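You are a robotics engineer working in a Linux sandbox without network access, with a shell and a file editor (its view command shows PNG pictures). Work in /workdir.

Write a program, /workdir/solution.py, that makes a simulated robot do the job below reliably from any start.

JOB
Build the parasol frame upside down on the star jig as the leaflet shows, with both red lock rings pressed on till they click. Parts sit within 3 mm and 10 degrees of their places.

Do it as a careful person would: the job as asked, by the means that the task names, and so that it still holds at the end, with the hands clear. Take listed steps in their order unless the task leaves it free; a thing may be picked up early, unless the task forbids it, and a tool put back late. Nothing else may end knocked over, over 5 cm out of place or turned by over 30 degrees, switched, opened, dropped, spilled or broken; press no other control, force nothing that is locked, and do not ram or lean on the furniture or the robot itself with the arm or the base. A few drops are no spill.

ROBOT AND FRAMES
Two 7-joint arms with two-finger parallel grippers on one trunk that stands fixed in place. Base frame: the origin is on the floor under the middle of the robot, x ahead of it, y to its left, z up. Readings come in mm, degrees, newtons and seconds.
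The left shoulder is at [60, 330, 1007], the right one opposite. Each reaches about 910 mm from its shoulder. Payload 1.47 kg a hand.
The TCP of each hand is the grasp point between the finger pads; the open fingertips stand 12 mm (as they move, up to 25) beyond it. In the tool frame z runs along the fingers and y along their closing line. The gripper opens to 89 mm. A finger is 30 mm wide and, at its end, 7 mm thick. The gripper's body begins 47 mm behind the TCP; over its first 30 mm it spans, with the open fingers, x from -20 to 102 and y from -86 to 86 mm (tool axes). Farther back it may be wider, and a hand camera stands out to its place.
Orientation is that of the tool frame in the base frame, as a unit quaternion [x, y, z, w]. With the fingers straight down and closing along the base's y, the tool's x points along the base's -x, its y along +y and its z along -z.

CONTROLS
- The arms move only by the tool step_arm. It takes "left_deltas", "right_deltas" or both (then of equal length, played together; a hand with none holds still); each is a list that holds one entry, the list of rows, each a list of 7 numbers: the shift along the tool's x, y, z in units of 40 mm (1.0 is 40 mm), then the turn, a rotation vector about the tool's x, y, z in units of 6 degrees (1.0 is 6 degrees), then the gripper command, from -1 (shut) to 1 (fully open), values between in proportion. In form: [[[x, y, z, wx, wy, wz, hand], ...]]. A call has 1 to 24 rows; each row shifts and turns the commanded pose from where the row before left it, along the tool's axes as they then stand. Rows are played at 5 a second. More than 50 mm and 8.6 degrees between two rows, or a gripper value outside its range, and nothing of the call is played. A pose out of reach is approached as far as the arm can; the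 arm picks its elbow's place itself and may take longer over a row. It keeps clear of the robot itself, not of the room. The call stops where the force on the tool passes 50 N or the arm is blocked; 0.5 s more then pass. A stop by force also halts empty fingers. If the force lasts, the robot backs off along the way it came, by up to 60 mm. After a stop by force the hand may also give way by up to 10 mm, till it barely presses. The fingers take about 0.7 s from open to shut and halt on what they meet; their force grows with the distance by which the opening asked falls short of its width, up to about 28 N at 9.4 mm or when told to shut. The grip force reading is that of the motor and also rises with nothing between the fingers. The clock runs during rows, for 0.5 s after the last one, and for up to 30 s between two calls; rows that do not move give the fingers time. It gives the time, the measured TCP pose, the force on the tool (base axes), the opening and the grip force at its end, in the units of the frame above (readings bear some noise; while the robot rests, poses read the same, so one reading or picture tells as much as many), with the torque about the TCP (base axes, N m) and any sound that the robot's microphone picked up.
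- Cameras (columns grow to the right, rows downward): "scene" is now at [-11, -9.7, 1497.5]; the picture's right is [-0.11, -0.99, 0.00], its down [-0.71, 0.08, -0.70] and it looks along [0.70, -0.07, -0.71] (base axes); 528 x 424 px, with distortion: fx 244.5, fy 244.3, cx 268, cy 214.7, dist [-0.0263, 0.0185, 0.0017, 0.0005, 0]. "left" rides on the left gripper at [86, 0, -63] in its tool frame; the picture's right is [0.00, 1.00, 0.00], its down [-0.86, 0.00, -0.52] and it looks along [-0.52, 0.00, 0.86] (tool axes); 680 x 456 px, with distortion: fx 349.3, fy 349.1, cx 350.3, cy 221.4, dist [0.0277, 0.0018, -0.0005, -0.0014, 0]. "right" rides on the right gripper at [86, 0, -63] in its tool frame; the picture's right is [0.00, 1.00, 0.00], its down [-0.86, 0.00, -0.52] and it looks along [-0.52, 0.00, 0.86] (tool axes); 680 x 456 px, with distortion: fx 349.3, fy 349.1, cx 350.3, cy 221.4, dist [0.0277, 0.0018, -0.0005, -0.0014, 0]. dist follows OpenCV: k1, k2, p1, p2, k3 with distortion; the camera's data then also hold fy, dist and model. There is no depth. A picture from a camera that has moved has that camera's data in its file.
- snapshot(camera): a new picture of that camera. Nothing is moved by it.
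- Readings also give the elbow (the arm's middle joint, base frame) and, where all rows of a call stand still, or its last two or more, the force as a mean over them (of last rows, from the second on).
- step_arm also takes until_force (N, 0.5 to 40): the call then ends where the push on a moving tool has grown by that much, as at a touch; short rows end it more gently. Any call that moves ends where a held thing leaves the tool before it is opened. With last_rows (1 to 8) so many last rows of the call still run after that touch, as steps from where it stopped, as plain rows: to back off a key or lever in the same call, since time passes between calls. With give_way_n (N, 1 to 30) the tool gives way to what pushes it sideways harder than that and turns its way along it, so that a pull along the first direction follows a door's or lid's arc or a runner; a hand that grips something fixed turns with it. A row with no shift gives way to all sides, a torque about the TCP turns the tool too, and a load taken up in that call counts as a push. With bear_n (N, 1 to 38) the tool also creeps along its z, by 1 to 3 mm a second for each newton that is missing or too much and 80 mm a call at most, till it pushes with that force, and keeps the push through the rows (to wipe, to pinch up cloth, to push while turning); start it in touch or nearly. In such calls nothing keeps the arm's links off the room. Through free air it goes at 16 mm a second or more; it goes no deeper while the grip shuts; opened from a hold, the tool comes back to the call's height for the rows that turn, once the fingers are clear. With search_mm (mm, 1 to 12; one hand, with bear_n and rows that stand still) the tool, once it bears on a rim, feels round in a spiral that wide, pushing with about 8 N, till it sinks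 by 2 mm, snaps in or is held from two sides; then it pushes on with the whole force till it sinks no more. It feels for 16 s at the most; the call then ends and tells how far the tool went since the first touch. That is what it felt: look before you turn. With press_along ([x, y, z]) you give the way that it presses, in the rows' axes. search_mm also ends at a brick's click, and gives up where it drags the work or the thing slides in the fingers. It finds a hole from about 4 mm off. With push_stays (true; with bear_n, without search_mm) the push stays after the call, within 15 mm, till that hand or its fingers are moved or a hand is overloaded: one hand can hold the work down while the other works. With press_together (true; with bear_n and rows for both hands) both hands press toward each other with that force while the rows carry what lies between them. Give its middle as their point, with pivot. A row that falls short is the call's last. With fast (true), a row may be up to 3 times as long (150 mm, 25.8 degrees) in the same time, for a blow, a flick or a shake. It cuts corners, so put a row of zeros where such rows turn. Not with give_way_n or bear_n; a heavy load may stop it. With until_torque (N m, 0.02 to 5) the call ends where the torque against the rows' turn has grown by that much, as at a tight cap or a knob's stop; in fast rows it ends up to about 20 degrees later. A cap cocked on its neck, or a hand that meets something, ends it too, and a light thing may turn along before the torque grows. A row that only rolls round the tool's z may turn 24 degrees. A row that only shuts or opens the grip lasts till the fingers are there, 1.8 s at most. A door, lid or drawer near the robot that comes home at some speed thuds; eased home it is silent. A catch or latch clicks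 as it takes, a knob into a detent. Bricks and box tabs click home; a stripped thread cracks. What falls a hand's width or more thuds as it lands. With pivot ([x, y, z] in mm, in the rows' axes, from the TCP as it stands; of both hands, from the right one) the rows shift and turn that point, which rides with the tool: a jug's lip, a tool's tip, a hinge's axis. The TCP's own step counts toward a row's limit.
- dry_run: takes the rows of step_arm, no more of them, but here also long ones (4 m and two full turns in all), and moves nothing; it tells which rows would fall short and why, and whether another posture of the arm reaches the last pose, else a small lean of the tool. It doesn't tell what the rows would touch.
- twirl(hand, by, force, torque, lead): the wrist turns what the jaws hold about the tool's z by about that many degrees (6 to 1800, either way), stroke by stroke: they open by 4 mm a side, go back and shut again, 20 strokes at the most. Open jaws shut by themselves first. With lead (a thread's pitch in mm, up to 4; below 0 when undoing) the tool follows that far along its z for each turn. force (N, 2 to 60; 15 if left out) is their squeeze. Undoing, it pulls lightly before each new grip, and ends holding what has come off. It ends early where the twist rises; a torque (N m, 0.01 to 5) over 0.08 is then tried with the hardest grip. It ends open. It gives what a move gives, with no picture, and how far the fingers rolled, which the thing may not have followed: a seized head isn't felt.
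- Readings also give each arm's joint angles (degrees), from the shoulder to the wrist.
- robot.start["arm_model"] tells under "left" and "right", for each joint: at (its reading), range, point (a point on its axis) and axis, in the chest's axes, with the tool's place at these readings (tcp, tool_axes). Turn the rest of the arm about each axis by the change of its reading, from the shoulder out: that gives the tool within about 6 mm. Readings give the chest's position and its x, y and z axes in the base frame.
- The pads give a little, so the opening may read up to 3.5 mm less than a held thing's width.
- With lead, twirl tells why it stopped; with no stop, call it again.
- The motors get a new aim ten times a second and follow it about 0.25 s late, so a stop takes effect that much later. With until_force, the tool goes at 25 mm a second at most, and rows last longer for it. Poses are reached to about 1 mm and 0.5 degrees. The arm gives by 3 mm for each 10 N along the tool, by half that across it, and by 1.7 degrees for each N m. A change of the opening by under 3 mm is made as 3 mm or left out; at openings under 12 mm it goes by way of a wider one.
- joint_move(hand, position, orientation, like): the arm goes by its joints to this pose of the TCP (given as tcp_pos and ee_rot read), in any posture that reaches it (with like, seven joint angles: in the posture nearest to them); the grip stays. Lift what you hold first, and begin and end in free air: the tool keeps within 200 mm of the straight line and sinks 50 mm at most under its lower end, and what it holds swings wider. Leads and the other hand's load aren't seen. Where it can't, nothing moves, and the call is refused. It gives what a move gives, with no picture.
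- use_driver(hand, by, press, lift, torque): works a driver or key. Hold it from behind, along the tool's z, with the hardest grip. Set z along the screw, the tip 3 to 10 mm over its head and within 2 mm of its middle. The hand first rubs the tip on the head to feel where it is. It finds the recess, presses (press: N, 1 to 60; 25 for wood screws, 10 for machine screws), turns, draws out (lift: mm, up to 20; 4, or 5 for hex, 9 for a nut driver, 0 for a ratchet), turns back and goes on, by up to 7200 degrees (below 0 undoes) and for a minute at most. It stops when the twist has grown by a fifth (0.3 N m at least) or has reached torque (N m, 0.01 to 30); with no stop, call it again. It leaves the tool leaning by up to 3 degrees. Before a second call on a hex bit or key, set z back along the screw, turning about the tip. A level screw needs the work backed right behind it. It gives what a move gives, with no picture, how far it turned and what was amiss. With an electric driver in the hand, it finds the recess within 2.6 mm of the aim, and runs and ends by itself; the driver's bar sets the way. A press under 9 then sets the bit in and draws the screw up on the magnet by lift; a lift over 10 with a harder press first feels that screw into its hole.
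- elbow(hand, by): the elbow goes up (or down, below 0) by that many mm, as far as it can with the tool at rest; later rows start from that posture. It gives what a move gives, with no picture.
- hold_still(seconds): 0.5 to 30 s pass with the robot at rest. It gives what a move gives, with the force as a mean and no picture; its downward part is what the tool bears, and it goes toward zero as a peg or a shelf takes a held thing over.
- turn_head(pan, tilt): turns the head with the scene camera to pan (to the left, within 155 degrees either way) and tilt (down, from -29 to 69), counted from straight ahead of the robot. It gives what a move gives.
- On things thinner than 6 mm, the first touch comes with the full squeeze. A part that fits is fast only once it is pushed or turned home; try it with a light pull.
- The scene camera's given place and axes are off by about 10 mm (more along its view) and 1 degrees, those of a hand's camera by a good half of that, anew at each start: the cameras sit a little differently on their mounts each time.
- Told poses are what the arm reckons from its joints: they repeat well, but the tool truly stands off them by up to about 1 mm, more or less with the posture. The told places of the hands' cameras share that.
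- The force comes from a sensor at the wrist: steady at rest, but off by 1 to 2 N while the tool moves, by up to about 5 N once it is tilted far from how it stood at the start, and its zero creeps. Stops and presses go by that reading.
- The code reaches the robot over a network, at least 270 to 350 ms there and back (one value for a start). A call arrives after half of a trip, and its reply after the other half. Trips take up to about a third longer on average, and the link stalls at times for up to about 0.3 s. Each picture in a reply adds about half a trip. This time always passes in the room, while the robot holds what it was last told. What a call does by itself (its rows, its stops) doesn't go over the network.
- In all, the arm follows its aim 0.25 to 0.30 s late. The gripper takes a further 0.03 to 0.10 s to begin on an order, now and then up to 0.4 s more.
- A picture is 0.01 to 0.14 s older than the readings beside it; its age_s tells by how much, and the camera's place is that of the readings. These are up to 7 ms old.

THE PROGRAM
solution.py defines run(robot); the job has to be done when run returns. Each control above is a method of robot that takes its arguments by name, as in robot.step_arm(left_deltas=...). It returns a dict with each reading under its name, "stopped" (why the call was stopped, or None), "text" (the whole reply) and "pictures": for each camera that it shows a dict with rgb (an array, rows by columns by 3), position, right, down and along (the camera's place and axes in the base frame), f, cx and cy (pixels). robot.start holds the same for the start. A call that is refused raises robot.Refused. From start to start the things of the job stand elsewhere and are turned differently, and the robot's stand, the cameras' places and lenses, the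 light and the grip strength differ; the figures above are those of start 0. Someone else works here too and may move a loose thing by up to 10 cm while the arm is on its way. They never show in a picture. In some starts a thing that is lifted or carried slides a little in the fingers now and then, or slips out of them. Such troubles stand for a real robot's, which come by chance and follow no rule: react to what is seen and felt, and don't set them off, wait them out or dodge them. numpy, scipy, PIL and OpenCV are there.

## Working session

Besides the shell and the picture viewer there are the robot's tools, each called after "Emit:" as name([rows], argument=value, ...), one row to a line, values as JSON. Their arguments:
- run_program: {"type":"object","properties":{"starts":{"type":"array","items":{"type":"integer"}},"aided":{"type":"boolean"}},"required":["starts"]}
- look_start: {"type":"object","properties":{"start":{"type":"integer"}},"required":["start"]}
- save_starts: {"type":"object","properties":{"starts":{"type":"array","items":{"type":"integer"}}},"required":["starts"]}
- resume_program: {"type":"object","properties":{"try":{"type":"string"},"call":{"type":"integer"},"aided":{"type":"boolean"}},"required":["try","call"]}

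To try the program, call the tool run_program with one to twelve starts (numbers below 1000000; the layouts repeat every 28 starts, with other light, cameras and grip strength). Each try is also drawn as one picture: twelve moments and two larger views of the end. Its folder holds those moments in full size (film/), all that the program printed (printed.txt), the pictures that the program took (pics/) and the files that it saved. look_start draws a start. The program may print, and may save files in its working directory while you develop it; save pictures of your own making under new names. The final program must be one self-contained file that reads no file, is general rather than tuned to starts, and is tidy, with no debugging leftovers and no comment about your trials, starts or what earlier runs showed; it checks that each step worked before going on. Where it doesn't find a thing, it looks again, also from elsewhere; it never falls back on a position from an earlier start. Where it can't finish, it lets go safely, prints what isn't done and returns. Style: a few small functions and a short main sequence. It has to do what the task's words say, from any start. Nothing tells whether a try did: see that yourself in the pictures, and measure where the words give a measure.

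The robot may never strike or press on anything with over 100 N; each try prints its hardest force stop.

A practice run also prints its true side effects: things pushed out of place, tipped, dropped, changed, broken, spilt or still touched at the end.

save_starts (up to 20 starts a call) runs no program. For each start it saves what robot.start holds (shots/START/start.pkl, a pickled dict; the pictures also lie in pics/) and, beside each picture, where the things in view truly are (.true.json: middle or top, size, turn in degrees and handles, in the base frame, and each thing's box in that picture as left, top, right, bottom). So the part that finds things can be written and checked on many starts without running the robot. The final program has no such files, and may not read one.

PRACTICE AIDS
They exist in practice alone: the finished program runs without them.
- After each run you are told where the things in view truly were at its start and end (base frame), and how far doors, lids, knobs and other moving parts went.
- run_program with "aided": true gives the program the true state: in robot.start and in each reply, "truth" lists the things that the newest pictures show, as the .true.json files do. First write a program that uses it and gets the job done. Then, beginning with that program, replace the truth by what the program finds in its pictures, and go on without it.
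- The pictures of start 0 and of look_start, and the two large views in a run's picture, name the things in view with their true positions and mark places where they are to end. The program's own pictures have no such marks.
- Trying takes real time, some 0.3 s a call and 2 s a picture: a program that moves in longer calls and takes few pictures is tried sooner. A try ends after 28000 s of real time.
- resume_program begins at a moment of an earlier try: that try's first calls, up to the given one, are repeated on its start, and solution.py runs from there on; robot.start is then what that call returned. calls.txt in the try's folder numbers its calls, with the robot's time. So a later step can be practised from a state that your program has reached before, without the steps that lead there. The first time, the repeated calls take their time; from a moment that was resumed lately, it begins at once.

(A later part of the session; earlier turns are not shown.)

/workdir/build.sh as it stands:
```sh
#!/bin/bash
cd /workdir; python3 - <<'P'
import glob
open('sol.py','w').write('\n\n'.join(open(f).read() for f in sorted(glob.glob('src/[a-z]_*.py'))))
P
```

```bash
cd /workdir && ls && cat solution.py && ./build.sh && wc -l sol.py src/*.py dev.py && cat src/a_base.py
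```

```text
__pycache__
build.sh
cal0.pkl
dev.py
lib0.py
old
pics
runs
shots
sol.py
solution.py
src
start0
summ.py
t1.py
t2.py
t_cal.py
t_err.py
t_find.py
t_fing.py
t_moved.py
t_plan.py
t_rod.py
t_round.py
t_spoke.py
t_tri.py
t_yaw.py
up.py
vis0.py
import sys; sys.path.insert(0,'/workdir')
from dev import *
def run(robot):
    go(Dev(robot))
  1127 sol.py
   493 src/a_base.py
   148 src/b_round.py
   180 src/c_take.py
    95 src/d_rods.py
   129 src/e_rods.py
    72 src/f_main.py
   114 dev.py
  2358 total
"""Builds the parasol frame upside down on the star jig.

Lengths are in mm and angles in degrees. A pose is a 4 x 4 matrix in the base frame.
"""
import contextlib
import itertools

import cv2
import numpy as np
from scipy.optimize import least_squares
from scipy.spatial.transform import Rotation

SHOULDERS = {"left": np.array([60, 330, 1007.0]), "right": np.array([60, -330, 1007.0])}
STRETCH = 642                   # the farthest that the wrist gets from the shoulder
OPEN = 89                       # the widest opening of the fingers
CLEAR = 925                     # height of the TCP at which a hand clears the work
X, Y, Z = np.eye(3)


class Trouble(Exception):
    """A step did not work."""


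# ---------------------------------------------------------------- poses

def shift(*by):
    pose = np.eye(4)
    pose[:3, 3] = np.hstack(by)
    return pose


def turn(vector):
    pose = np.eye(4)
    pose[:3, :3] = cv2.Rodrigues(np.radians(vector, dtype=float))[0]
    return pose


def nudge(six):
    """A shift and a rotation vector as one pose."""
    return shift(six[:3]) @ turn(six[3:])


def inv(pose):
    return np.linalg.inv(pose)


def carry(pose, points):
    return np.asarray(points, float) @ pose[:3, :3].T + pose[:3, 3]


def place_of(pose):
    return pose[:3, 3].copy()


def rotation_of(pose):
    return Rotation.from_matrix(pose[:3, :3]).as_rotvec(degrees=True)


def length(vector):
    return np.linalg.norm(vector, axis=-1)


def unit(vector):
    return vector / (length(vector)[..., None] + 1e-9)


def bearing(vector):
    return np.degrees(np.arctan2(vector[1], vector[0]))


def heading(yaw):
    return np.stack([np.cos(np.radians(yaw)), np.sin(np.radians(yaw)), 0 * yaw], -1)


def wrap(angle, period=360):
    return (angle + period / 2) % period - period / 2


def tilt_of(pose):
    return np.degrees(np.arccos(np.clip(pose[2, 2], -1, 1)))


def levelled(pose, height):
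    return shift(pose[:2, 3], height) @ turn(Z * bearing(pose[:, 0]))


def hand(yaw, pitch=0, roll=0):
    """The tool with its camera's side towards yaw, and its fingers leaning that way by pitch."""
    return turn(Z * yaw) @ turn(Y * -pitch) @ turn(X * (roll + 180))


def lean_and_yaw(pose):
    """Splits a tool's pose so that it is turn(lean) @ hand(yaw)."""
    axis = np.cross(-Z, pose[:3, 2])
    lean = unit(axis) * (180 - tilt_of(pose))
    return lean, bearing((turn(-lean) @ pose)[:, 0])


# ---------------------------------------------------------------- pictures

def finger_tip(opening):
    """How far the fingertips stand beyond the TCP."""
    return np.interp(opening, [36, 60, OPEN], [24.4, 20, 11.5])


def blur(image, sigma):
    return cv2.GaussianBlur(image, (0, 0), sigma)


class View:
    """A picture from a hand's camera, in colours relative to the jig's plate."""

    def __init__(self, picture, arm):
        self.told = shift(picture["position"])
        axes = np.column_stack([picture["right"], picture["down"], picture["along"]])
        self.told[:3, :3] = Rotation.from_matrix(axes).as_matrix()
        self.camera = self.told @ arm.mount
        self.focus = np.array([picture["f"], picture["fy"]])
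        self.centre = np.array([picture["cx"], picture["cy"]])
        self.lens = picture["dist"]
        self.tool = arm.pose
        self.rgb = (picture["rgb"] / arm.white).astype(np.float32)
        self.free = np.ones(self.rgb.shape[:2], np.uint8)
        tip, half = finger_tip(arm.opening), arm.opening / 2
        outline = [(-0.7, tip), (8, tip), (14.5, tip - 8), (-0.7, -35), (27, -35)]
        for side in (-1, 1):
            self.hide(carry(self.tool, [(x, side * (half + y), z + 0.7) for x in (-16, 16) for y, z in outline]))

    def pixels(self, points, camera=None):
        seen = carry(inv(self.camera if camera is None else camera), points)
        x, y = np.moveaxis(np.clip(seen[..., :2] / np.maximum(seen[..., 2:], 1), -3, 3), -1, 0)
        k1, k2, p1, p2, k3 = self.lens
        r2 = x * x + y * y
        k = 1 + r2 * (k1 + r2 * (k2 + r2 * k3))
        bent = [x * k + 2 * p1 * x * y + p2 * (r2 + 2 * x * x), y * k + 2 * p2 * x * y + p1 * (r2 + 2 * y * y)]
        return np.stack(bent, -1) * self.focus + self.centre

    def hide(self, corners):
        """Leaves out the part of the picture that a convex body covers."""
        cv2.fillConvexPoly(self.free, cv2.convexHull(np.rint(self.pixels(corners)).astype(np.int32)), 0)

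    def colours(self, pixels):
        """The colours at a table of pixels; NaN where nothing is seen."""
        pixels = pixels.astype(np.float32)
        rgb = cv2.remap(self.rgb, pixels, None, cv2.INTER_LINEAR, borderMode=cv2.BORDER_REPLICATE)
        rgb[cv2.remap(self.free, pixels, None, cv2.INTER_NEAREST) == 0] = np.nan
        return rgb

    def plan(self, middle, half, step):
        """The picture laid on the level square about middle, and the place of each of its cells."""
        ticks = np.arange(-half, half + step / 2, step)
        places = middle + ticks[:, None, None] * Y + ticks[None, :, None] * X
        return self.colours(self.pixels(places)), places


def brightness(rgb):
    return rgb.mean(-1)


def darkness(rgb):
    return -brightness(rgb)


def redness(rgb):
    return (rgb[..., 0] - rgb[..., 1]) / (brightness(rgb) + 0.06)


def greenness(rgb):
    return (rgb[..., 1] - (rgb[..., 0] + rgb[..., 2]) / 2) / (brightness(rgb) + 0.06)


def warmth(rgb):
    return (rgb[..., 0] - rgb[..., 2]) / (brightness(rgb) + 0.06)


def purple(rgb):
    """Red and blue together: high on the grey plate, low on the green table."""
    return (rgb[..., 0] + rgb[..., 2]) / 2


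# ---------------------------------------------------------------- arms

class Arm:
    """One arm with its gripper and camera. aim is the pose that it was last told."""

    def __init__(self, robot, side):
        self.robot, self.side, self.shoulder = robot, side, SHOULDERS[side]
        self.outward = np.sign(self.shoulder[1])
        self.mount, self.white, self.jig = np.eye(4), np.full(3, 170.0), None
        self.read(robot.start)
        self.aim, self.grip, self.heard = self.pose, OPEN, ""
        self.grasps, self.taken_at, self.lost_at = [], None, None

    def read(self, reply):
        self.pose = shift(reply[self.side + "_tcp_pos"])
        self.pose[:3, :3] = Rotation.from_quat(reply[self.side + "_ee_rot"]).as_matrix()
        self.opening = reply[self.side + "_width"]
        self.force = np.array(reply[self.side + "_ft_force"])
        self.wrist = reply[self.side + "_joint angles"][4:]

    def azimuth(self, place):
        return bearing(place - self.shoulder)

    def stretch(self, pose):
        """How far from the shoulder the wrist has to be for this pose."""
        arm = carry(pose, -247 * Z) - self.shoulder
        along = arm @ pose[:3, 2]
        return np.hypot(length(arm - along * pose[:3, 2]) - 76, along)

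    def strain(self, pose):
        """0 for an easy pose, 1 at the limit of the arm: stretched, folded up, or with the wrist wound up."""
        wrist = carry(pose, -247 * Z)
        folded = (400 - length((wrist - self.shoulder)[:2])) / 165
        wound = (abs(wrap(lean_and_yaw(pose)[1] - self.azimuth(wrist))) - 120) / 100
        return max(0, (self.stretch(pose) - 560) / (STRETCH - 560), folded, wound)

    def rows(self, poses):
        steps = [inv(a) @ b for a, b in zip([self.aim] + poses, poses)]
        return [[*map(float, np.r_[place_of(s) / 40, rotation_of(s) / 6, 2 * self.grip / OPEN - 1])] for s in steps]

    def play(self, poses, **options):
        """Goes through the poses. Returns whether it got to the last one."""
        for first in range(0, len(poses), 24):
            batch = poses[first:first + 24]
            reply = self.robot.step_arm(**{self.side + "_deltas": [self.rows(batch)]}, **options)
            self.read(reply)
            self.heard += reply["text"]
            self.aim, lag = batch[-1], inv(batch[-1]) @ self.pose
            if self.grip == 0 and self.opening < 0.8:
                self.aim, self.lost_at = self.pose, place_of(self.pose)
                raise Trouble("the fingers are empty")
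            if reply["stopped"] or length(self.force) < 4 and (length(place_of(lag)) > 8 or length(rotation_of(lag)) > 3):
                self.aim = self.pose
                return False
            if length(self.force) < 1.5:
                self.aim = self.aim @ nudge(0.25 * np.r_[place_of(lag), rotation_of(lag)])
        return True

    def route(self, origin, goal, step):
        """Poses on the straight way to the goal, with a turn that keeps the wrist within its range."""
        (lean, yaw), (new_lean, new_yaw) = lean_and_yaw(origin), lean_and_yaw(goal)
        start, end = place_of(origin), place_of(goal)
        spin = wrap(new_yaw - yaw)
        if abs(spin) > 30:
            yaw_by_wrist = self.azimuth(place_of(self.pose)) + self.outward * self.wrist[2]
            yaw = yaw_by_wrist + wrap(yaw - yaw_by_wrist)
            spin = self.azimuth(end) + wrap(new_yaw - self.azimuth(end)) - yaw
        count = max(length(end - start) / step, np.hypot(spin, length(new_lean - lean)) / 7)
        shares = np.cumsum([0.5] + [1] * int(count) + [0.6, 0.2]) if count > 0.02 else np.ones(1)
        return [shift(start + s * (end - start)) @ turn(lean + s * (new_lean - lean)) @ hand(yaw + s * spin)
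                for s in shares / shares[-1]]

    def reach(self, *goals, step=45):
        poses = []
        for goal in goals:
            poses += self.route(poses[-1] if poses else self.aim, goal, step)
        return self.play(poses + poses[-1:])

    def go(self, *goals, step=45):
        if not self.reach(*goals, step=step):
            raise Trouble(f"the {self.side} arm did not get to {place_of(goals[-1]).round()}")

    def aloft(self, pose, height=CLEAR):
        """The pose raised clear of the work, and drawn in if that is out of reach."""
        pose = shift(Z * max(height - pose[2, 3], 0)) @ pose
        while self.stretch(pose) > STRETCH:
            pose = shift(-5 * heading(self.azimuth(place_of(pose)))) @ pose
        return pose

    def untwist(self, pose):
        """Goes by the joints to the arm's plain posture, well above the pose."""
        self.go(self.aloft(self.aim, CLEAR + 70))
        pose = self.aloft(pose, CLEAR + 70)
        azimuth = self.azimuth(place_of(pose))
        like = [-self.outward * azimuth, 0, 0, 100, 0, 70, self.outward * wrap(lean_and_yaw(pose)[1] - azimuth)]
        self.read(self.robot.joint_move(hand=self.side, position=place_of(pose).tolist(), like=list(map(float, like)),
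                                        orientation=Rotation.from_matrix(pose[:3, :3]).as_quat().tolist()))
        self.aim = pose

    def travel(self, goal):
        """Goes up, over and down to the goal."""
        if not self.reach(self.aloft(self.aim), self.aloft(goal)) or abs(self.wrist[0]) > 90 and self.wrist[1] < 0:
            self.untwist(goal)
        if length(place_of(goal - self.aim)) > 2:
            self.go(goal)

    def feel(self, goal, force, step=2.0):
        """Moves straight on to the goal, without turning. Returns how far short a touch stopped it."""
        start, way = self.aim, place_of(goal) - place_of(self.aim)
        shares = np.linspace(0, 1, int(length(way) / step) + 2)[1:]
        done = self.play([shift(share * way) @ start for share in shares], until_force=force)
        return 0 if done else length(place_of(goal) - place_of(self.aim))

    def settle(self, goal, point):
        """Goes to the goal, and corrects the aim till this point of the tool is where the goal puts it."""
        self.go(goal, step=10)
        for _ in range(2):
            miss = (carry(goal, point) - carry(self.pose, point)) * [1, 1, 0]
            if not 0.35 < length(miss) < 2.5:
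                break
            self.play([shift(miss) @ self.aim] * 3)

    def fingers(self, opening):
        self.grip = opening
        self.play([self.aim] * 2)

    def look(self):
        return View(self.robot.snapshot(camera=self.side)["pictures"][self.side], self)

    def viewpoint(self, target, distance, twist=0, lean=31):
        """A pose in reach with the camera aimed at the target; lean 31 without twist looks straight down."""
        back = shift(-np.array([86, 0, -63]) - distance * np.array([-0.518, 0, 0.856]))
        for more, swing in sorted(itertools.product(range(0, 40, 4), range(-120, 121, 15)), key=lambda c: c[0] + abs(c[1])):
            yaw = self.azimuth(target) + swing
            pose = shift(target) @ turn(heading(yaw - 90) * (lean + more)) @ hand(yaw + twist) @ back
            if self.strain(pose) < 0.9:
                return pose
        raise Trouble(f"the {self.side} camera cannot get to see {target.round()}")

    def look_at(self, target, distance, twist=0, lean=31):
        self.grip = OPEN
        self.travel(self.viewpoint(target, distance, twist, lean))
        return self.look()

    def park(self):
        self.travel(shift(400, 500 * self.outward, 1020) @ hand(0))


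# ---------------------------------------------------------------- fitting lines and edges

class Marks:
    """Points on a line or an edge of a model.

    The shade, a function of the colours, is higher on a line of this width than beside it;
    without a width it falls along `across`, over an edge.
    """

    def __init__(self, points, along, across, shade, least, width=0, run=1.5):
        self.points, self.along, self.across = (a.reshape(-1, 3) for a in np.broadcast_arrays(points, along, across))
        self.shade, self.least, self.width, self.run = shade, least, width, run

    def seek(self, view, pose, reach):
        """Finds the marks within reach of where the pose puts them: (points, pixels, normals per mm)."""
        at, along, across = (view.pixels(carry(pose, self.points + d)) for d in (0, self.along, self.across))
        along, across = along - at, across - at
        normal = unit(along)[:, ::-1] * [1, -1]
        normal *= np.where((normal * across).sum(1) < 0, -1, 1)[:, None]
        scale = view.focus[0] / length(carry(pose, self.points) - place_of(view.camera))
        wing = np.hypot(0.9 * self.width * scale, 2.5) if self.width else np.full(len(at), 1.3)
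        ticks = np.linspace(-1, 1, 2 * int(2 * reach * np.median(scale)) + 9)
        offsets = ticks * reach * scale[:, None]

        def shade_at(by):
            spots = at[:, None] + normal[:, None] * (offsets + by[:, None])[..., None]
            return self.shade(np.mean([view.colours(spots + k * self.run * along[:, None]) for k in (-1, -0.3, 0.3, 1)], 0))

        before, after = shade_at(-wing), shade_at(wing)
        if self.width:
            middle = (shade_at(-wing / 4) + shade_at(wing / 4)) / 2
            score = middle - np.maximum(before, after)
        else:
            score = before - after
        score = np.nan_to_num(score, nan=-9)
        top = score.argmax(1)[:, None]
        peak = np.take_along_axis(score, top, 1)
        near = abs(offsets - np.take_along_axis(offsets, top, 1)) < wing[:, None] + 0.5
        weight = np.clip(score - peak / 2, 0, None) * near + 1e-9
        found = at + normal * ((weight * offsets).sum(1) / weight.sum(1))[:, None]
        good = (peak[:, 0] > self.least) & ~(near & (score == -9)).any(1) & (abs(ticks[top[:, 0]]) < 1)
        return self.points[good], found[good], (normal / scale[:, None])[good]


def misses(view, pose, sighting, camera=None):
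    """How far, in mm, the pose puts marks from where they were seen."""
    points, pixels, normals = sighting
    return ((view.pixels(carry(pose, points), camera) - pixels) * normals).sum(1)


def sight(view, pose, marks, reach):
    return [np.concatenate(column) for column in zip(*(m.seek(view, pose, reach) for m in marks))]


def fit_marks(views, marks, pose, doubt, reaches, pivot=0 * Z):
    """The pose that puts the marks where the views show them; doubt is how far it may be off, along and about its axes."""
    def moved(six):
        return pose @ shift(pivot) @ nudge(six * doubt) @ shift(-pivot)

    def errors(six):
        return np.concatenate([misses(view, moved(six), sighting) for view, sighting in seen] + [0.1 * six])

    six = np.zeros(6)
    for reach in reaches:
        seen = [(view, sight(view, moved(six), marks, reach)) for view in views]
        six = least_squares(errors, six, loss="soft_l1" if reach > 3 else "cauchy", f_scale=0.3, max_nfev=15).x
    return moved(six)


def agreeing(view, pose, marks, within=0.7):
    """How many of the marks are seen where the pose puts them."""
    return int((abs(misses(view, pose, sight(view, pose, marks, 2.5))) < within).sum())


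# ---------------------------------------------------------------- the jig

# The jig's frame lies in the middle of its plate's top, with x along a red line.
TABLE, BOARD = -5.6, 3.4        # heights in that frame
SPOKES = heading(60.0 * np.arange(6))[:, None]
SIDES = heading(30 + 60.0 * np.arange(6))[:, None]
RED_LINES = Marks(SPOKES * np.arange(28, 130, 5)[:, None], SPOKES, np.cross(Z, SPOKES), redness, 0.05, width=1)
PLATE_EDGES = Marks(140.2 * SIDES + np.cross(Z, SIDES) * np.arange(-55, 56, 10)[:, None],
                    np.cross(Z, SIDES), SIDES, purple, 0.08)
JIG_MARKS = [RED_LINES, PLATE_EDGES]


def hexagon(yaw, step):
    """+1 on the plate and -1 on a band about it."""
    ticks = np.arange(-190, 191, step)
    cells = ticks[:, None, None] * Y + ticks[None, :, None] * X
    out = (cells @ heading(yaw + 30 + 60.0 * np.arange(6)).T).max(-1)
    inside, band = (out < 138) & (out > 100), (out > 142) & (out < 162)
    return (inside / inside.sum() - band / band.sum()).astype(np.float32)


def spot_jig(view, level):
    """The jig's rough pose, from the grey hexagon on the green table."""
    rgb, places = view.plan(np.r_[view.camera[:2, 3], level], 480, 4)
    grey = np.nan_to_num(np.min([2 - 16 * greenness(rgb), 4 - 10 * warmth(rgb), 8 * brightness(rgb) - 3], 0).clip(-1, 1))
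    scores = np.array([cv2.filter2D(grey, -1, hexagon(yaw, 4), borderType=cv2.BORDER_CONSTANT) for yaw in range(0, 60, 3)])
    best = np.unravel_index(scores.argmax(), scores.shape)
    if scores[best] < 0.9:
        raise Trouble("the jig is not in view")
    return shift(places[best[1:]]) @ turn(Z * 3 * best[0])


def sight_jig(arm, view):
    """The jig's pose as this view has it. The jig is loose, so the arm keeps track of it."""
    jig = fit_marks([view], JIG_MARKS, arm.jig, [4, 4, 2, 0.3, 0.3, 1], (9, 4, 2))
    if agreeing(view, jig, JIG_MARKS) < 30:
        raise Trouble("the jig is not where it was")
    arm.jig = levelled(jig, arm.jig[2, 3])
    return jig


def finger_edges(side):
    """The outline of an open finger, in the tool's frame."""
    edges = (([(15, y, 10.5) for y in (47, 48.5, 50)], Y, Z), ([(x, 44.4, 10) for x in range(-10, 11, 5)], X, Z),
             ([(-13.85, 44.4, z) for z in range(-14, 7, 5)], Z, -X), ([(15, 52.5, z) for z in (0, 4, 8)], Z, side * Y))
    return [Marks(np.multiply(points, [1, side, 1]), along, across, darkness, 0.1) for points, along, across in edges]


def fit_mount(views, jig):
    """How the camera sits on the hand and how the jig lies, so that the jig and the fingers are where the views show them."""
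    def errors(x):
        return np.concatenate([misses(view, pose, sighting, view.told @ nudge(x[:6])) for view, *sightings in seen
                               for pose, sighting in zip((jig @ nudge(x[6:]), view.tool), sightings)] + [0.3 * x / doubt])

    x, doubt = np.zeros(12), np.array([5, 5, 8, 1, 1, 1, 20, 20, 10, 0.1, 0.1, 5])
    for reach in (24, 12, 5, 2):
        seen = [(view, sight(view, jig @ nudge(x[6:]), JIG_MARKS, reach),
                 sight(view, view.tool, finger_edges(-1) + finger_edges(1), min(reach, 8))) for view in views]
        fit = least_squares(errors, x, loss="soft_l1" if reach > 5 else "cauchy", f_scale=0.4, max_nfev=30)
        x = fit.x
        for view in views:
            view.camera = view.told @ nudge(x[:6])
    if (abs(fit.fun) < 0.6).sum() < 350:
        raise Trouble("the jig's lines are not seen well enough")
    log('cal', x[:6], (abs(fit.fun) < 0.6).sum(), place_of(jig @ nudge(x[6:])))
    return nudge(x[:6]), jig @ nudge(x[6:])


def calibrate(arm, jig):
    """Finds how the camera truly sits on the hand, its white, and the jig's pose, from several looks at the jig."""
    arm.robot.tag = "cal"  # dev
    views = [arm.look_at(place_of(jig), *how) for how in ((290, -75, 12), (240, -10, 55), (300, 0, 8), (290, 75, 12))]
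    plate = carry(jig, SIDES * np.arange(40, 120, 10)[:, None])
    white = np.nanmedian([view.colours(view.pixels(plate)) for view in views], axis=(0, 1, 2))
    for view in views:
        view.rgb /= white
        view.free[:] = 1
    arm.mount, jig = fit_mount(views, jig)
    arm.white, arm.jig = arm.white * white, levelled(jig, jig[2, 3])


def find_jig(arm):
    """Finds the jig and calibrates the camera on it. A jig that was known keeps the numbers of its spokes."""
    for x, y in ((560, 0), (560, 200), (560, -200), (400, 0), (700, 0)):
        with contextlib.suppress(Trouble):
            arm.robot.tag = "over"  # dev
            jig = spot_jig(arm.look_at(np.array([x, y, 745.0]), 430), 745)
            if arm.jig is not None:
                jig = jig @ turn(Z * 60 * round(bearing((inv(jig) @ arm.jig)[:, 0]) / 60))
            return calibrate(arm, jig)
    raise Trouble("the jig was not found")
```

```bash
cd /workdir && cat src/b_round.py src/c_take.py
```

```text
# ---------------------------------------------------------------- seeing hubs and rings

SIDE, TOP, BORE, HOLE = (255 * np.eye(4)).tolist()      # the kinds of face, a channel each
FLOOR = [100, 155, 0, 0]
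TONES = np.float32([[1, -0.3], [1, 0.5], [0.9, -0.4], [0.4, 0], [0, 0]])    # their usual cover and shading, and the rim's
TONE_HOLD = np.diag(np.float32([12, 7, 4, 1, 3]))


def circle(radius, height):
    return heading(np.arange(0.0, 360, 18)) * radius + Z * height


def prism(base, height, look=TOP):
    """An upright convex body: its corners, the corners of its top, and how that top looks."""
    return np.r_[base, base + Z * height], base + Z * height, look


def crown():
    """The six teeth of a hub, each a floor and a wall, with a slot along x."""
    rim = 16.5 * heading(np.linspace(-23, 23, 4))
    floor, wall = np.r_[rim, [(8, 2.4, 0), (8, -2.4, 0)]], np.r_[rim, [(13.7, 4.7, 0), (13.7, -4.7, 0)]]
    return [prism(carry(turn(Z * yaw), base), *rest)
            for base, *rest in ((floor, 4, FLOOR), (wall, 9)) for yaw in range(30, 360, 60)]


def blackness(rgb):
    """How much like a hub each pixel is: darker than the ground, or without colour on coloured ground."""
    edge = np.r_[rgb[0], rgb[-1], rgb[:, 0], rgb[:, -1]]
    edge = edge[np.isfinite(edge[:, 0])]
    ground = np.median(edge, 0) if len(edge) else np.array([0.45, 0.65, 0.5])
    dark = 2 - 2.8 * rgb[..., 2] / ground[2]
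    plain = np.minimum(1.5 - 2 * np.maximum(greenness(rgb) / 0.2, warmth(rgb) / 0.42), 1.7 - 1.5 * brightness(rgb))
    return np.clip(dark if greenness(ground) < 0.08 and warmth(ground) < 0.2 else np.maximum(dark, plain), 0, 1 - scarlet(rgb))


def scarlet(rgb):
    return np.clip((redness(rgb) - 0.38) / 0.4, 0, 1)


class Round:
    """A hub or a ring: prisms about a bore. Its frame lies in the middle of its underside."""

    def __init__(self, name, shade, prisms, bore, height, girth, hold):
        self.name, self.shade, self.height, self.girth, self.hold = name, shade, height, girth, hold
        polygons = [polygon for body, top, _ in prisms for polygon in (body, top)] + [circle(bore / 2, z) for z in (0, height)]
        self.points, self.breaks = np.concatenate(polygons), np.cumsum([len(p) for p in polygons])[:-1]
        self.middles = np.array([body.mean(0) for body, _, _ in prisms])
        self.looks = [look for _, _, look in prisms]
        self.middle = shift(Z * height / 2)

    def draw(self, view, pose, corner, size):
        """The share of each pixel, in a square of the picture, that sides, tops and the bore's wall cover."""
        spots = (view.pixels(carry(pose, self.points)) - corner) * 3 + 1
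        *hulls, foot, mouth = (cv2.convexHull(p) for p in np.split(spots.astype(np.float32), self.breaks))
        canvas = np.zeros((3 * size, 3 * size, 4), np.uint8)

        def fill(polygon, look):
            cv2.fillConvexPoly(canvas, np.rint(polygon * 8).astype(np.int32), look, shift=3)

        eye = unit(carry(inv(pose), place_of(view.camera)) * [1, 1, 0])
        for i in np.argsort(self.middles @ (eye + Z / 100) + [100 * (look is TOP) for look in self.looks]):
            fill(hulls[2 * i], SIDE)
            fill(hulls[2 * i + 1], self.looks[i])
        fill(mouth, BORE)
        area, hole = cv2.intersectConvexConvex(foot, mouth)
        if area > 1:
            fill(hole, HOLE)
        return cv2.resize(canvas, (size, size), interpolation=cv2.INTER_AREA).astype(np.float32) / 255

    def patch(self, view, pose):
        """The square of the picture about the part: corner, size, the part's cover and shading, and where they count."""
        middle = place_of(pose @ self.middle)
        size = int(view.focus[0] / length(middle - place_of(view.camera)) * (self.height / 2 + 48))
        corner = np.rint(view.pixels(middle) - size / 2)
        rgb = view.colours(corner + np.stack(np.meshgrid(range(size), range(size)), -1))
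        cover = np.nan_to_num(self.shade(rgb)).astype(np.float32)
        light, inner = np.log(np.nan_to_num(brightness(rgb)) + 0.05), cv2.erode(cover, np.ones((3, 3))) + 1e-6
        light -= np.average(light, weights=inner)
        light *= 0.4 / (np.sqrt(np.average(light ** 2, weights=inner)) + 0.05)
        return corner, size, np.dstack([cover, inner * light]), np.isfinite(rgb[..., :1])

    def mismatch(self, view, pose, patch, sigma):
        """The picture less the drawing, whose faces and rim take the tones that suit best."""
        corner, size, shown, valid = patch
        faces = self.draw(view, pose, corner, size)
        cover = blur(faces.sum(2), 1.5)
        faces = blur(np.dstack([faces, 4 * cover * (1 - cover)]) * valid, sigma).reshape(-1, 5)
        shown = blur(shown, sigma).reshape(-1, 2)
        tones = np.linalg.solve(faces.T @ faces + TONE_HOLD ** 2, faces.T @ shown + TONE_HOLD ** 2 @ TONES)
        return np.r_[faces @ tones - shown, TONE_HOLD @ (tones - TONES)].ravel()

    def fit(self, views, pose, doubt, blurs, yaw=0):
        """The pose in which the part looks most like the views, and how much of it does not match.

        doubt is how far the pose may be off along and about the part's axes, turned by yaw.
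        """
        axes = self.middle @ turn(Z * yaw)
        patches, doubt = [self.patch(view, pose) for view in views], np.array(doubt, float)

        def moved(six):
            return pose @ axes @ nudge(six) @ inv(axes)

        def errors(six, sigma):
            return np.concatenate([self.mismatch(view, moved(six), patch, sigma) for view, patch in zip(views, patches)])

        six, free = np.zeros(6), doubt > 0
        for sigma in np.repeat(blurs, 3):
            steps = np.diag([0.3, 0.3, 0.6, 2, 2, 2])[free] * sigma
            slopes = np.array([(errors(six + s, sigma) - errors(six - s, sigma)) / (2 * s.sum()) for s in steps])
            prior = np.diag(2 / doubt[free] ** 2)
            six[free] -= 1.3 * np.linalg.solve(slopes @ slopes.T + prior, slopes @ errors(six, sigma) + prior @ six[free])
        return moved(six), (errors(six, 1) ** 2).sum() / (sum((patch[2] ** 2).sum() for patch in patches) + 1)


NOTCH = Round("notch", blackness, crown() + [prism(circle(8.5, 4), 16)], bore=12.5, height=20, girth=17, hold=10.5)
RUNNER = Round("runner", blackness, crown() + [prism(circle(8.5, 4), 16), prism(circle(7.4, 20), 16)],
               bore=8.5, height=36, girth=17, hold=10.5)
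RING = Round("ring", scarlet, [(np.r_[circle(15.5, 0), circle(16.5, 1), circle(16.5, 7)], circle(15.8, 8), TOP)],
             bore=17.5, height=8, girth=33, hold=1.5)


def spot_rounds(view, part, level):
    """Places in the view where a blot of the part's colour and size lies on the table, the boards or the jig."""
    rgb, places = view.plan(np.r_[view.camera[:2, 3], level + part.height / 3], 400, 2)
    distance = length(np.stack(np.meshgrid(*[np.arange(-44, 45, 2)] * 2), -1))

    def mean(image, inner, outer):
        mask = (distance >= inner) & (distance < outer)
        return cv2.filter2D(image, -1, (mask / mask.sum()).astype(np.float32), borderType=cv2.BORDER_CONSTANT)

    shade = part.shade(rgb)
    bench = (greenness(rgb) > 0.12) | (warmth(rgb) > 0.3) | (brightness(rgb) > 0.65)
    strange = np.nan_to_num(np.maximum(shade, ~bench), nan=0.5)
    score = mean(np.nan_to_num(shade), 8, 16) - 1.5 * mean(strange, 26, 40)
    peaks = np.argwhere((score > 0.35) & (score == cv2.dilate(score, np.ones((21, 21)))))
    return [(score[tuple(peak)], places[tuple(peak)]) for peak in peaks]


def pose_round(views, part, place):
    """The pose of a part that lies near the place, level or not, and how much of it does not match."""
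    place = place_of(part.fit(views, shift(place) @ inv(part.middle), [8, 8, 8, 0, 0, 0], [5, 3])[0] @ part.middle)
    tilts = [0 * Z] + list(25 * heading(np.arange(0.0, 360, 60)))
    yaws = [0] if part is RING else [0, 20, 40]
    poses = [shift(place) @ turn(tilt) @ turn(Z * yaw) @ inv(part.middle) for tilt in tilts for yaw in yaws]
    for blurs, keep in (([2], 4), ([1.5, 0.8], 1)):
        fits = sorted((part.fit(views, pose, [8, 8, 8, 30, 30, 20], blurs) for pose in poses), key=lambda fit: fit[1])
        poses = [pose for pose, _ in fits[:keep]]
    return fits[0]
# ---------------------------------------------------------------- handling hubs and rings

POST_TOP, COLLAR, SHOULDER = 108, 14, 61.5      # heights in the jig's frame
CROWN = 11                                      # height of a ring over its hub's underside
CORNER = np.array([-15, 0, 24.4])               # the fingertips' lower corner, when the fingers lean towards the camera


def ground_under(jig, pose):
    """The height of what a level part in about this pose lies on: the plate, a board or the table."""
    x, y, z = place_of(inv(jig) @ pose)
    if (SIDES @ [x, y, 0]).max() < 140:
        return jig[2, 3]
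    return jig[2, 3] + min((TABLE, BOARD), key=lambda level: abs(level - z))


def examine_round(arm, part, place):
    """Two close looks at a place: the part's pose there, or None, and the view from above."""
    views = [arm.look_at(place, 210, -40, 12), arm.look_at(place, 190)]
    pose, mismatch = pose_round(views, part, place)
    log('examine', six(pose), tilt_of(pose), mismatch)
    if mismatch > 0.3 or not TABLE - 5 < pose[2, 3] - arm.jig[2, 3] < 25:
        return None, views[1]
    if tilt_of(pose) < 8.5:
        return part.fit(views, levelled(pose, ground_under(arm.jig, pose)), [2, 2, 0, 0, 0, 5], [0.8])[0], views[1]
    sunk = max(arm.jig[2, 3] + TABLE + 16 * np.sin(np.radians(tilt_of(pose))) - pose[2, 3], 0)
    return part.fit(views, shift(Z * sunk) @ pose, [2, 2, 0, 3, 3, 5], [0.8])[0], views[1]


def lookouts(arm):
    """Places to look down on: where a part was lost, where this arm's parts are laid out, and about the jig."""
    offsets = (-30, 320), (-200, 200), (100, 350), (-150, 480), (0, 0), (-80, -200)
    lost = [] if arm.lost_at is None else [np.r_[arm.lost_at[:2], arm.jig[2, 3]]]
    return lost + [place_of(arm.jig) + [x, y * arm.outward, 0] for x, y in offsets]


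def find_round(arm, part):
    arm.robot.tag = "find " + part.name  # dev
    for lookout in lookouts(arm):
        spots = spot_rounds(arm.look_at(lookout, 380), part, arm.jig[2, 3])
        spots = [(length(place - lookout) / 500 - score, place) for score, place in spots if length(place - place_of(arm.jig)) > 40]
        for _, place in sorted(spots, key=lambda spot: spot[0])[:2]:
            pose, view = examine_round(arm, part, place)
            if pose is not None:
                return pose, view
    raise Trouble("none was found")


def clutter(view, grasp, part, level):
    """How uneven, by the view, the ground is where the fingertips come down."""
    spots = [[(x, side * (part.girth / 2 + y), 0) for x in range(-12, 13, 2)] for side in (-1, 1) for y in range(2, 19, 2)]
    under = shift(carry(grasp, CORNER)[:2], level) @ turn(Z * lean_and_yaw(grasp)[1])
    rgb = np.nan_to_num(view.colours(view.pixels(carry(under, spots))), nan=0.5)
    return warmth(rgb).std() + np.log(brightness(rgb) + 0.05).std()


def awkward(arm, pose):
    return arm.strain(pose) ** 2 + abs(wrap(lean_and_yaw(pose)[1] - arm.azimuth(place_of(pose)))) / 200


def round_grasp(arm, part, pose, view):
    """The best way to hold the part by the fingertips' corners; one that was tried before counts for less."""
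    grasps = []
    for yaw, pitch in itertools.product(range(0, 360, 10), (45, 39) if tilt_of(pose) > 1 else (45,)):
        grasp = pose @ shift(Z * part.hold) @ hand(yaw, pitch) @ shift(-CORNER)
        tips = carry(grasp, [(x, y * (part.girth / 2 + 13), 24.4) for x in (-15, 15) for y in (-1, 1)])
        strain = max(arm.strain(grasp), arm.strain(shift(Z * 50) @ grasp))
        if strain < 0.95 and tilt_of(grasp) > 124 and tips[:, 2].min() > arm.jig[2, 3] + TABLE + 1:
            skew = abs(wrap(yaw, 60)) / 100 if part is not RING else 5 * clutter(view, grasp, part, pose[2, 3])
            tried = sum(length(place_of(grasp - other)) < 30 and grasp[:3, 1] @ other[:3, 1] > 0.9 for other in arm.grasps)
            grasps.append((awkward(arm, grasp) + skew + 3 * abs(grasp[2, 1]) + (45 - pitch) / 40 + tried, grasp))
    if not grasps:
        raise Trouble("it lies out of reach")
    return min(grasps, key=lambda grasp: grasp[0])[1]


def shut_on(arm, part, grasp, slack):
    """Lowers the fingers to the grasp, shuts them on the part and lifts it. Returns the hand's pose as it shut."""
    arm.grasps.append(grasp)
    arm.go(shift(Z * 20) @ grasp)
    if arm.feel(grasp, 3, step=3) > slack:
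        raise Trouble("the fingers met something on their way down")
    arm.fingers(0)
    arm.taken_at, arm.lost_at = arm.pose, None
    if abs(arm.opening - part.girth + 0.5) > 2.5:
        arm.fingers(arm.opening + 10)
        raise Trouble("the fingers did not shut on it squarely")
    arm.go(shift(Z * 60) @ arm.aim, step=20)
    return arm.taken_at


def take_round(arm, part, pose, view):
    """Picks the part up. Returns its pose in the hand."""
    arm.robot.tag = "pre " + part.name  # dev
    grasp = round_grasp(arm, part, pose, view)
    arm.grip = part.girth + 30
    arm.travel(shift(Z * 50) @ grasp)
    seen, mismatch = part.fit([arm.look()], pose, [4, 4, 0, 0, 0, 5], [3, 1])
    log('pre', six(inv(pose) @ seen), mismatch)
    if mismatch > 0.35 or length(place_of(seen - pose)) > 4:
        raise Trouble("it has moved")
    arm.grip = part.girth + (8 if part is RING else 12)
    return inv(shut_on(arm, part, shift(place_of(seen - pose)) @ grasp, 3 if part is RING else 6)) @ seen


def in_hand(view, part, held):
    """Where the held part sits in the fingers, by the view. The pads centre it and set it square."""
    middle = place_of(held @ part.middle) * [1, 0, 1]
    held = shift(middle) @ turn(np.degrees(np.cross(held[:3, 2], unit(held[:3, 2] * [1, 0, 1])))) @ shift(-place_of(held)) @ held
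    doubt = [4, 1, 1, 0, 3, 0] if part is RING else [4, 1, 2, 0, 8, 10]
    pose, mismatch = part.fit([view], view.tool @ held @ inv(part.middle), doubt, [3, 1.5, 0.8], bearing(held[1, :2]) + 90)
    log('in_hand', six(inv(view.tool @ held @ inv(part.middle)) @ pose), mismatch)
    if mismatch > 0.35:
        raise Trouble("it does not sit in the fingers as it should")
    return inv(view.tool) @ pose


def over_post(arm, jig, part, held, height):
    """The easiest pose of the hand that holds a part on the post's axis, a hub with its slots over the red lines."""
    poses = [jig @ shift(Z * height) @ turn(Z * yaw) @ inv(held) for yaw in range(0, 360, 10 if part is RING else 60)]
    return min(poses, key=lambda pose: awkward(arm, pose) + length(rotation_of(inv(arm.aim) @ pose)) / 300)


def thread(arm, part, held, height):
    """Slides the held part down the post to this height, feeling about where it catches, and lets go."""
    arm.robot.tag = "inhand " + part.name  # dev
    held = in_hand(arm.look(), part, held)
    arm.travel(over_post(arm, arm.jig, part, held, POST_TOP + 12))
    view = arm.look()
    jig, held = sight_jig(arm, view), in_hand(view, part, held)
    start = over_post(arm, jig, part, held, POST_TOP + 6)
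    seat = shift((height - POST_TOP - 9) * jig[:3, 2]) @ start
    for aside in [0 * Z, *(1.6 * heading(np.arange(0.0, 720, 144)))]:
        arm.go(shift(aside) @ start, step=10)
        short = arm.feel(shift(aside) @ seat, 6, step=3)
        log('thread', aside, short, arm.force)
        if short < 8:
            arm.fingers(part.girth + 10)
            return arm.go(shift(Z * 30) @ arm.aim, step=20)
        start = shift((short + 4) * jig[:3, 2]) @ seat
    raise Trouble("it does not go down the post")


def bring_round(arm, part, height, astray):
    thread(arm, part, take_round(arm, part, *(astray or find_round(arm, part))), height)


def on_post(arm, part, height):
    """Whether the part sits where it belongs; and its pose with the view, if it is on the post at all."""
    arm.robot.tag = "after " + part.name  # dev
    view = arm.look_at(carry(arm.jig, Z * height), 225, 0, 50)
    jig = sight_jig(arm, view)
    view.hide(carry(jig, np.r_[circle(6.5 if height < SHOULDER else 4.5, height + part.height), circle(4.5, POST_TOP)]))
    poses = [jig @ shift(Z * height) @ turn(Z * yaw) for yaw in ([0] if part is RING else [0, 20, 40])]
    pose, mismatch = min((part.fit([view], pose, [0.7, 0.7, 0.7, 0, 0, 20], [3, 1.5, 0.8]) for pose in poses), key=lambda fit: fit[1])
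    log('on_post', six(inv(jig) @ pose), mismatch)
    if mismatch > 0.4:
        return False, None
    return part is RING or abs(wrap(bearing((inv(jig) @ pose)[:, 0]), 60)) < 6, (pose, view)


def press(arm, height):
    """Presses on the ring at this height, with a fingertip on either side of the post, till it clicks."""
    arm.robot.tag = "press"  # dev
    held = inv(shift(Z * RING.height) @ hand(0, 45) @ shift(-CORNER))
    arm.grip = 22
    arm.travel(over_post(arm, arm.jig, RING, held, POST_TOP))
    above = over_post(arm, sight_jig(arm, arm.look()), RING, held, height + 6)
    arm.go(shift(Z * (POST_TOP - height - 6)) @ above)
    if arm.feel(shift(-10 * Z) @ above, 4, step=3) > 9:
        raise Trouble("the fingers met something on their way down")
    arm.heard = ""
    for _ in range(12):
        arm.play([shift(share * (0.3 * arm.force * [1, 1, 0] - 3 * Z)) @ arm.aim for share in np.linspace(0.2, 1, 5)])
        clicked = "snap" in arm.heard or "click" in arm.heard
        if clicked or arm.force[2] > 35:
            break
    log('snap', clicked, arm.force)
    arm.go(shift(Z * 10) @ arm.pose, shift(Z * 40) @ arm.pose, step=8)
    if not clicked:
        raise Trouble("it did not click")
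```

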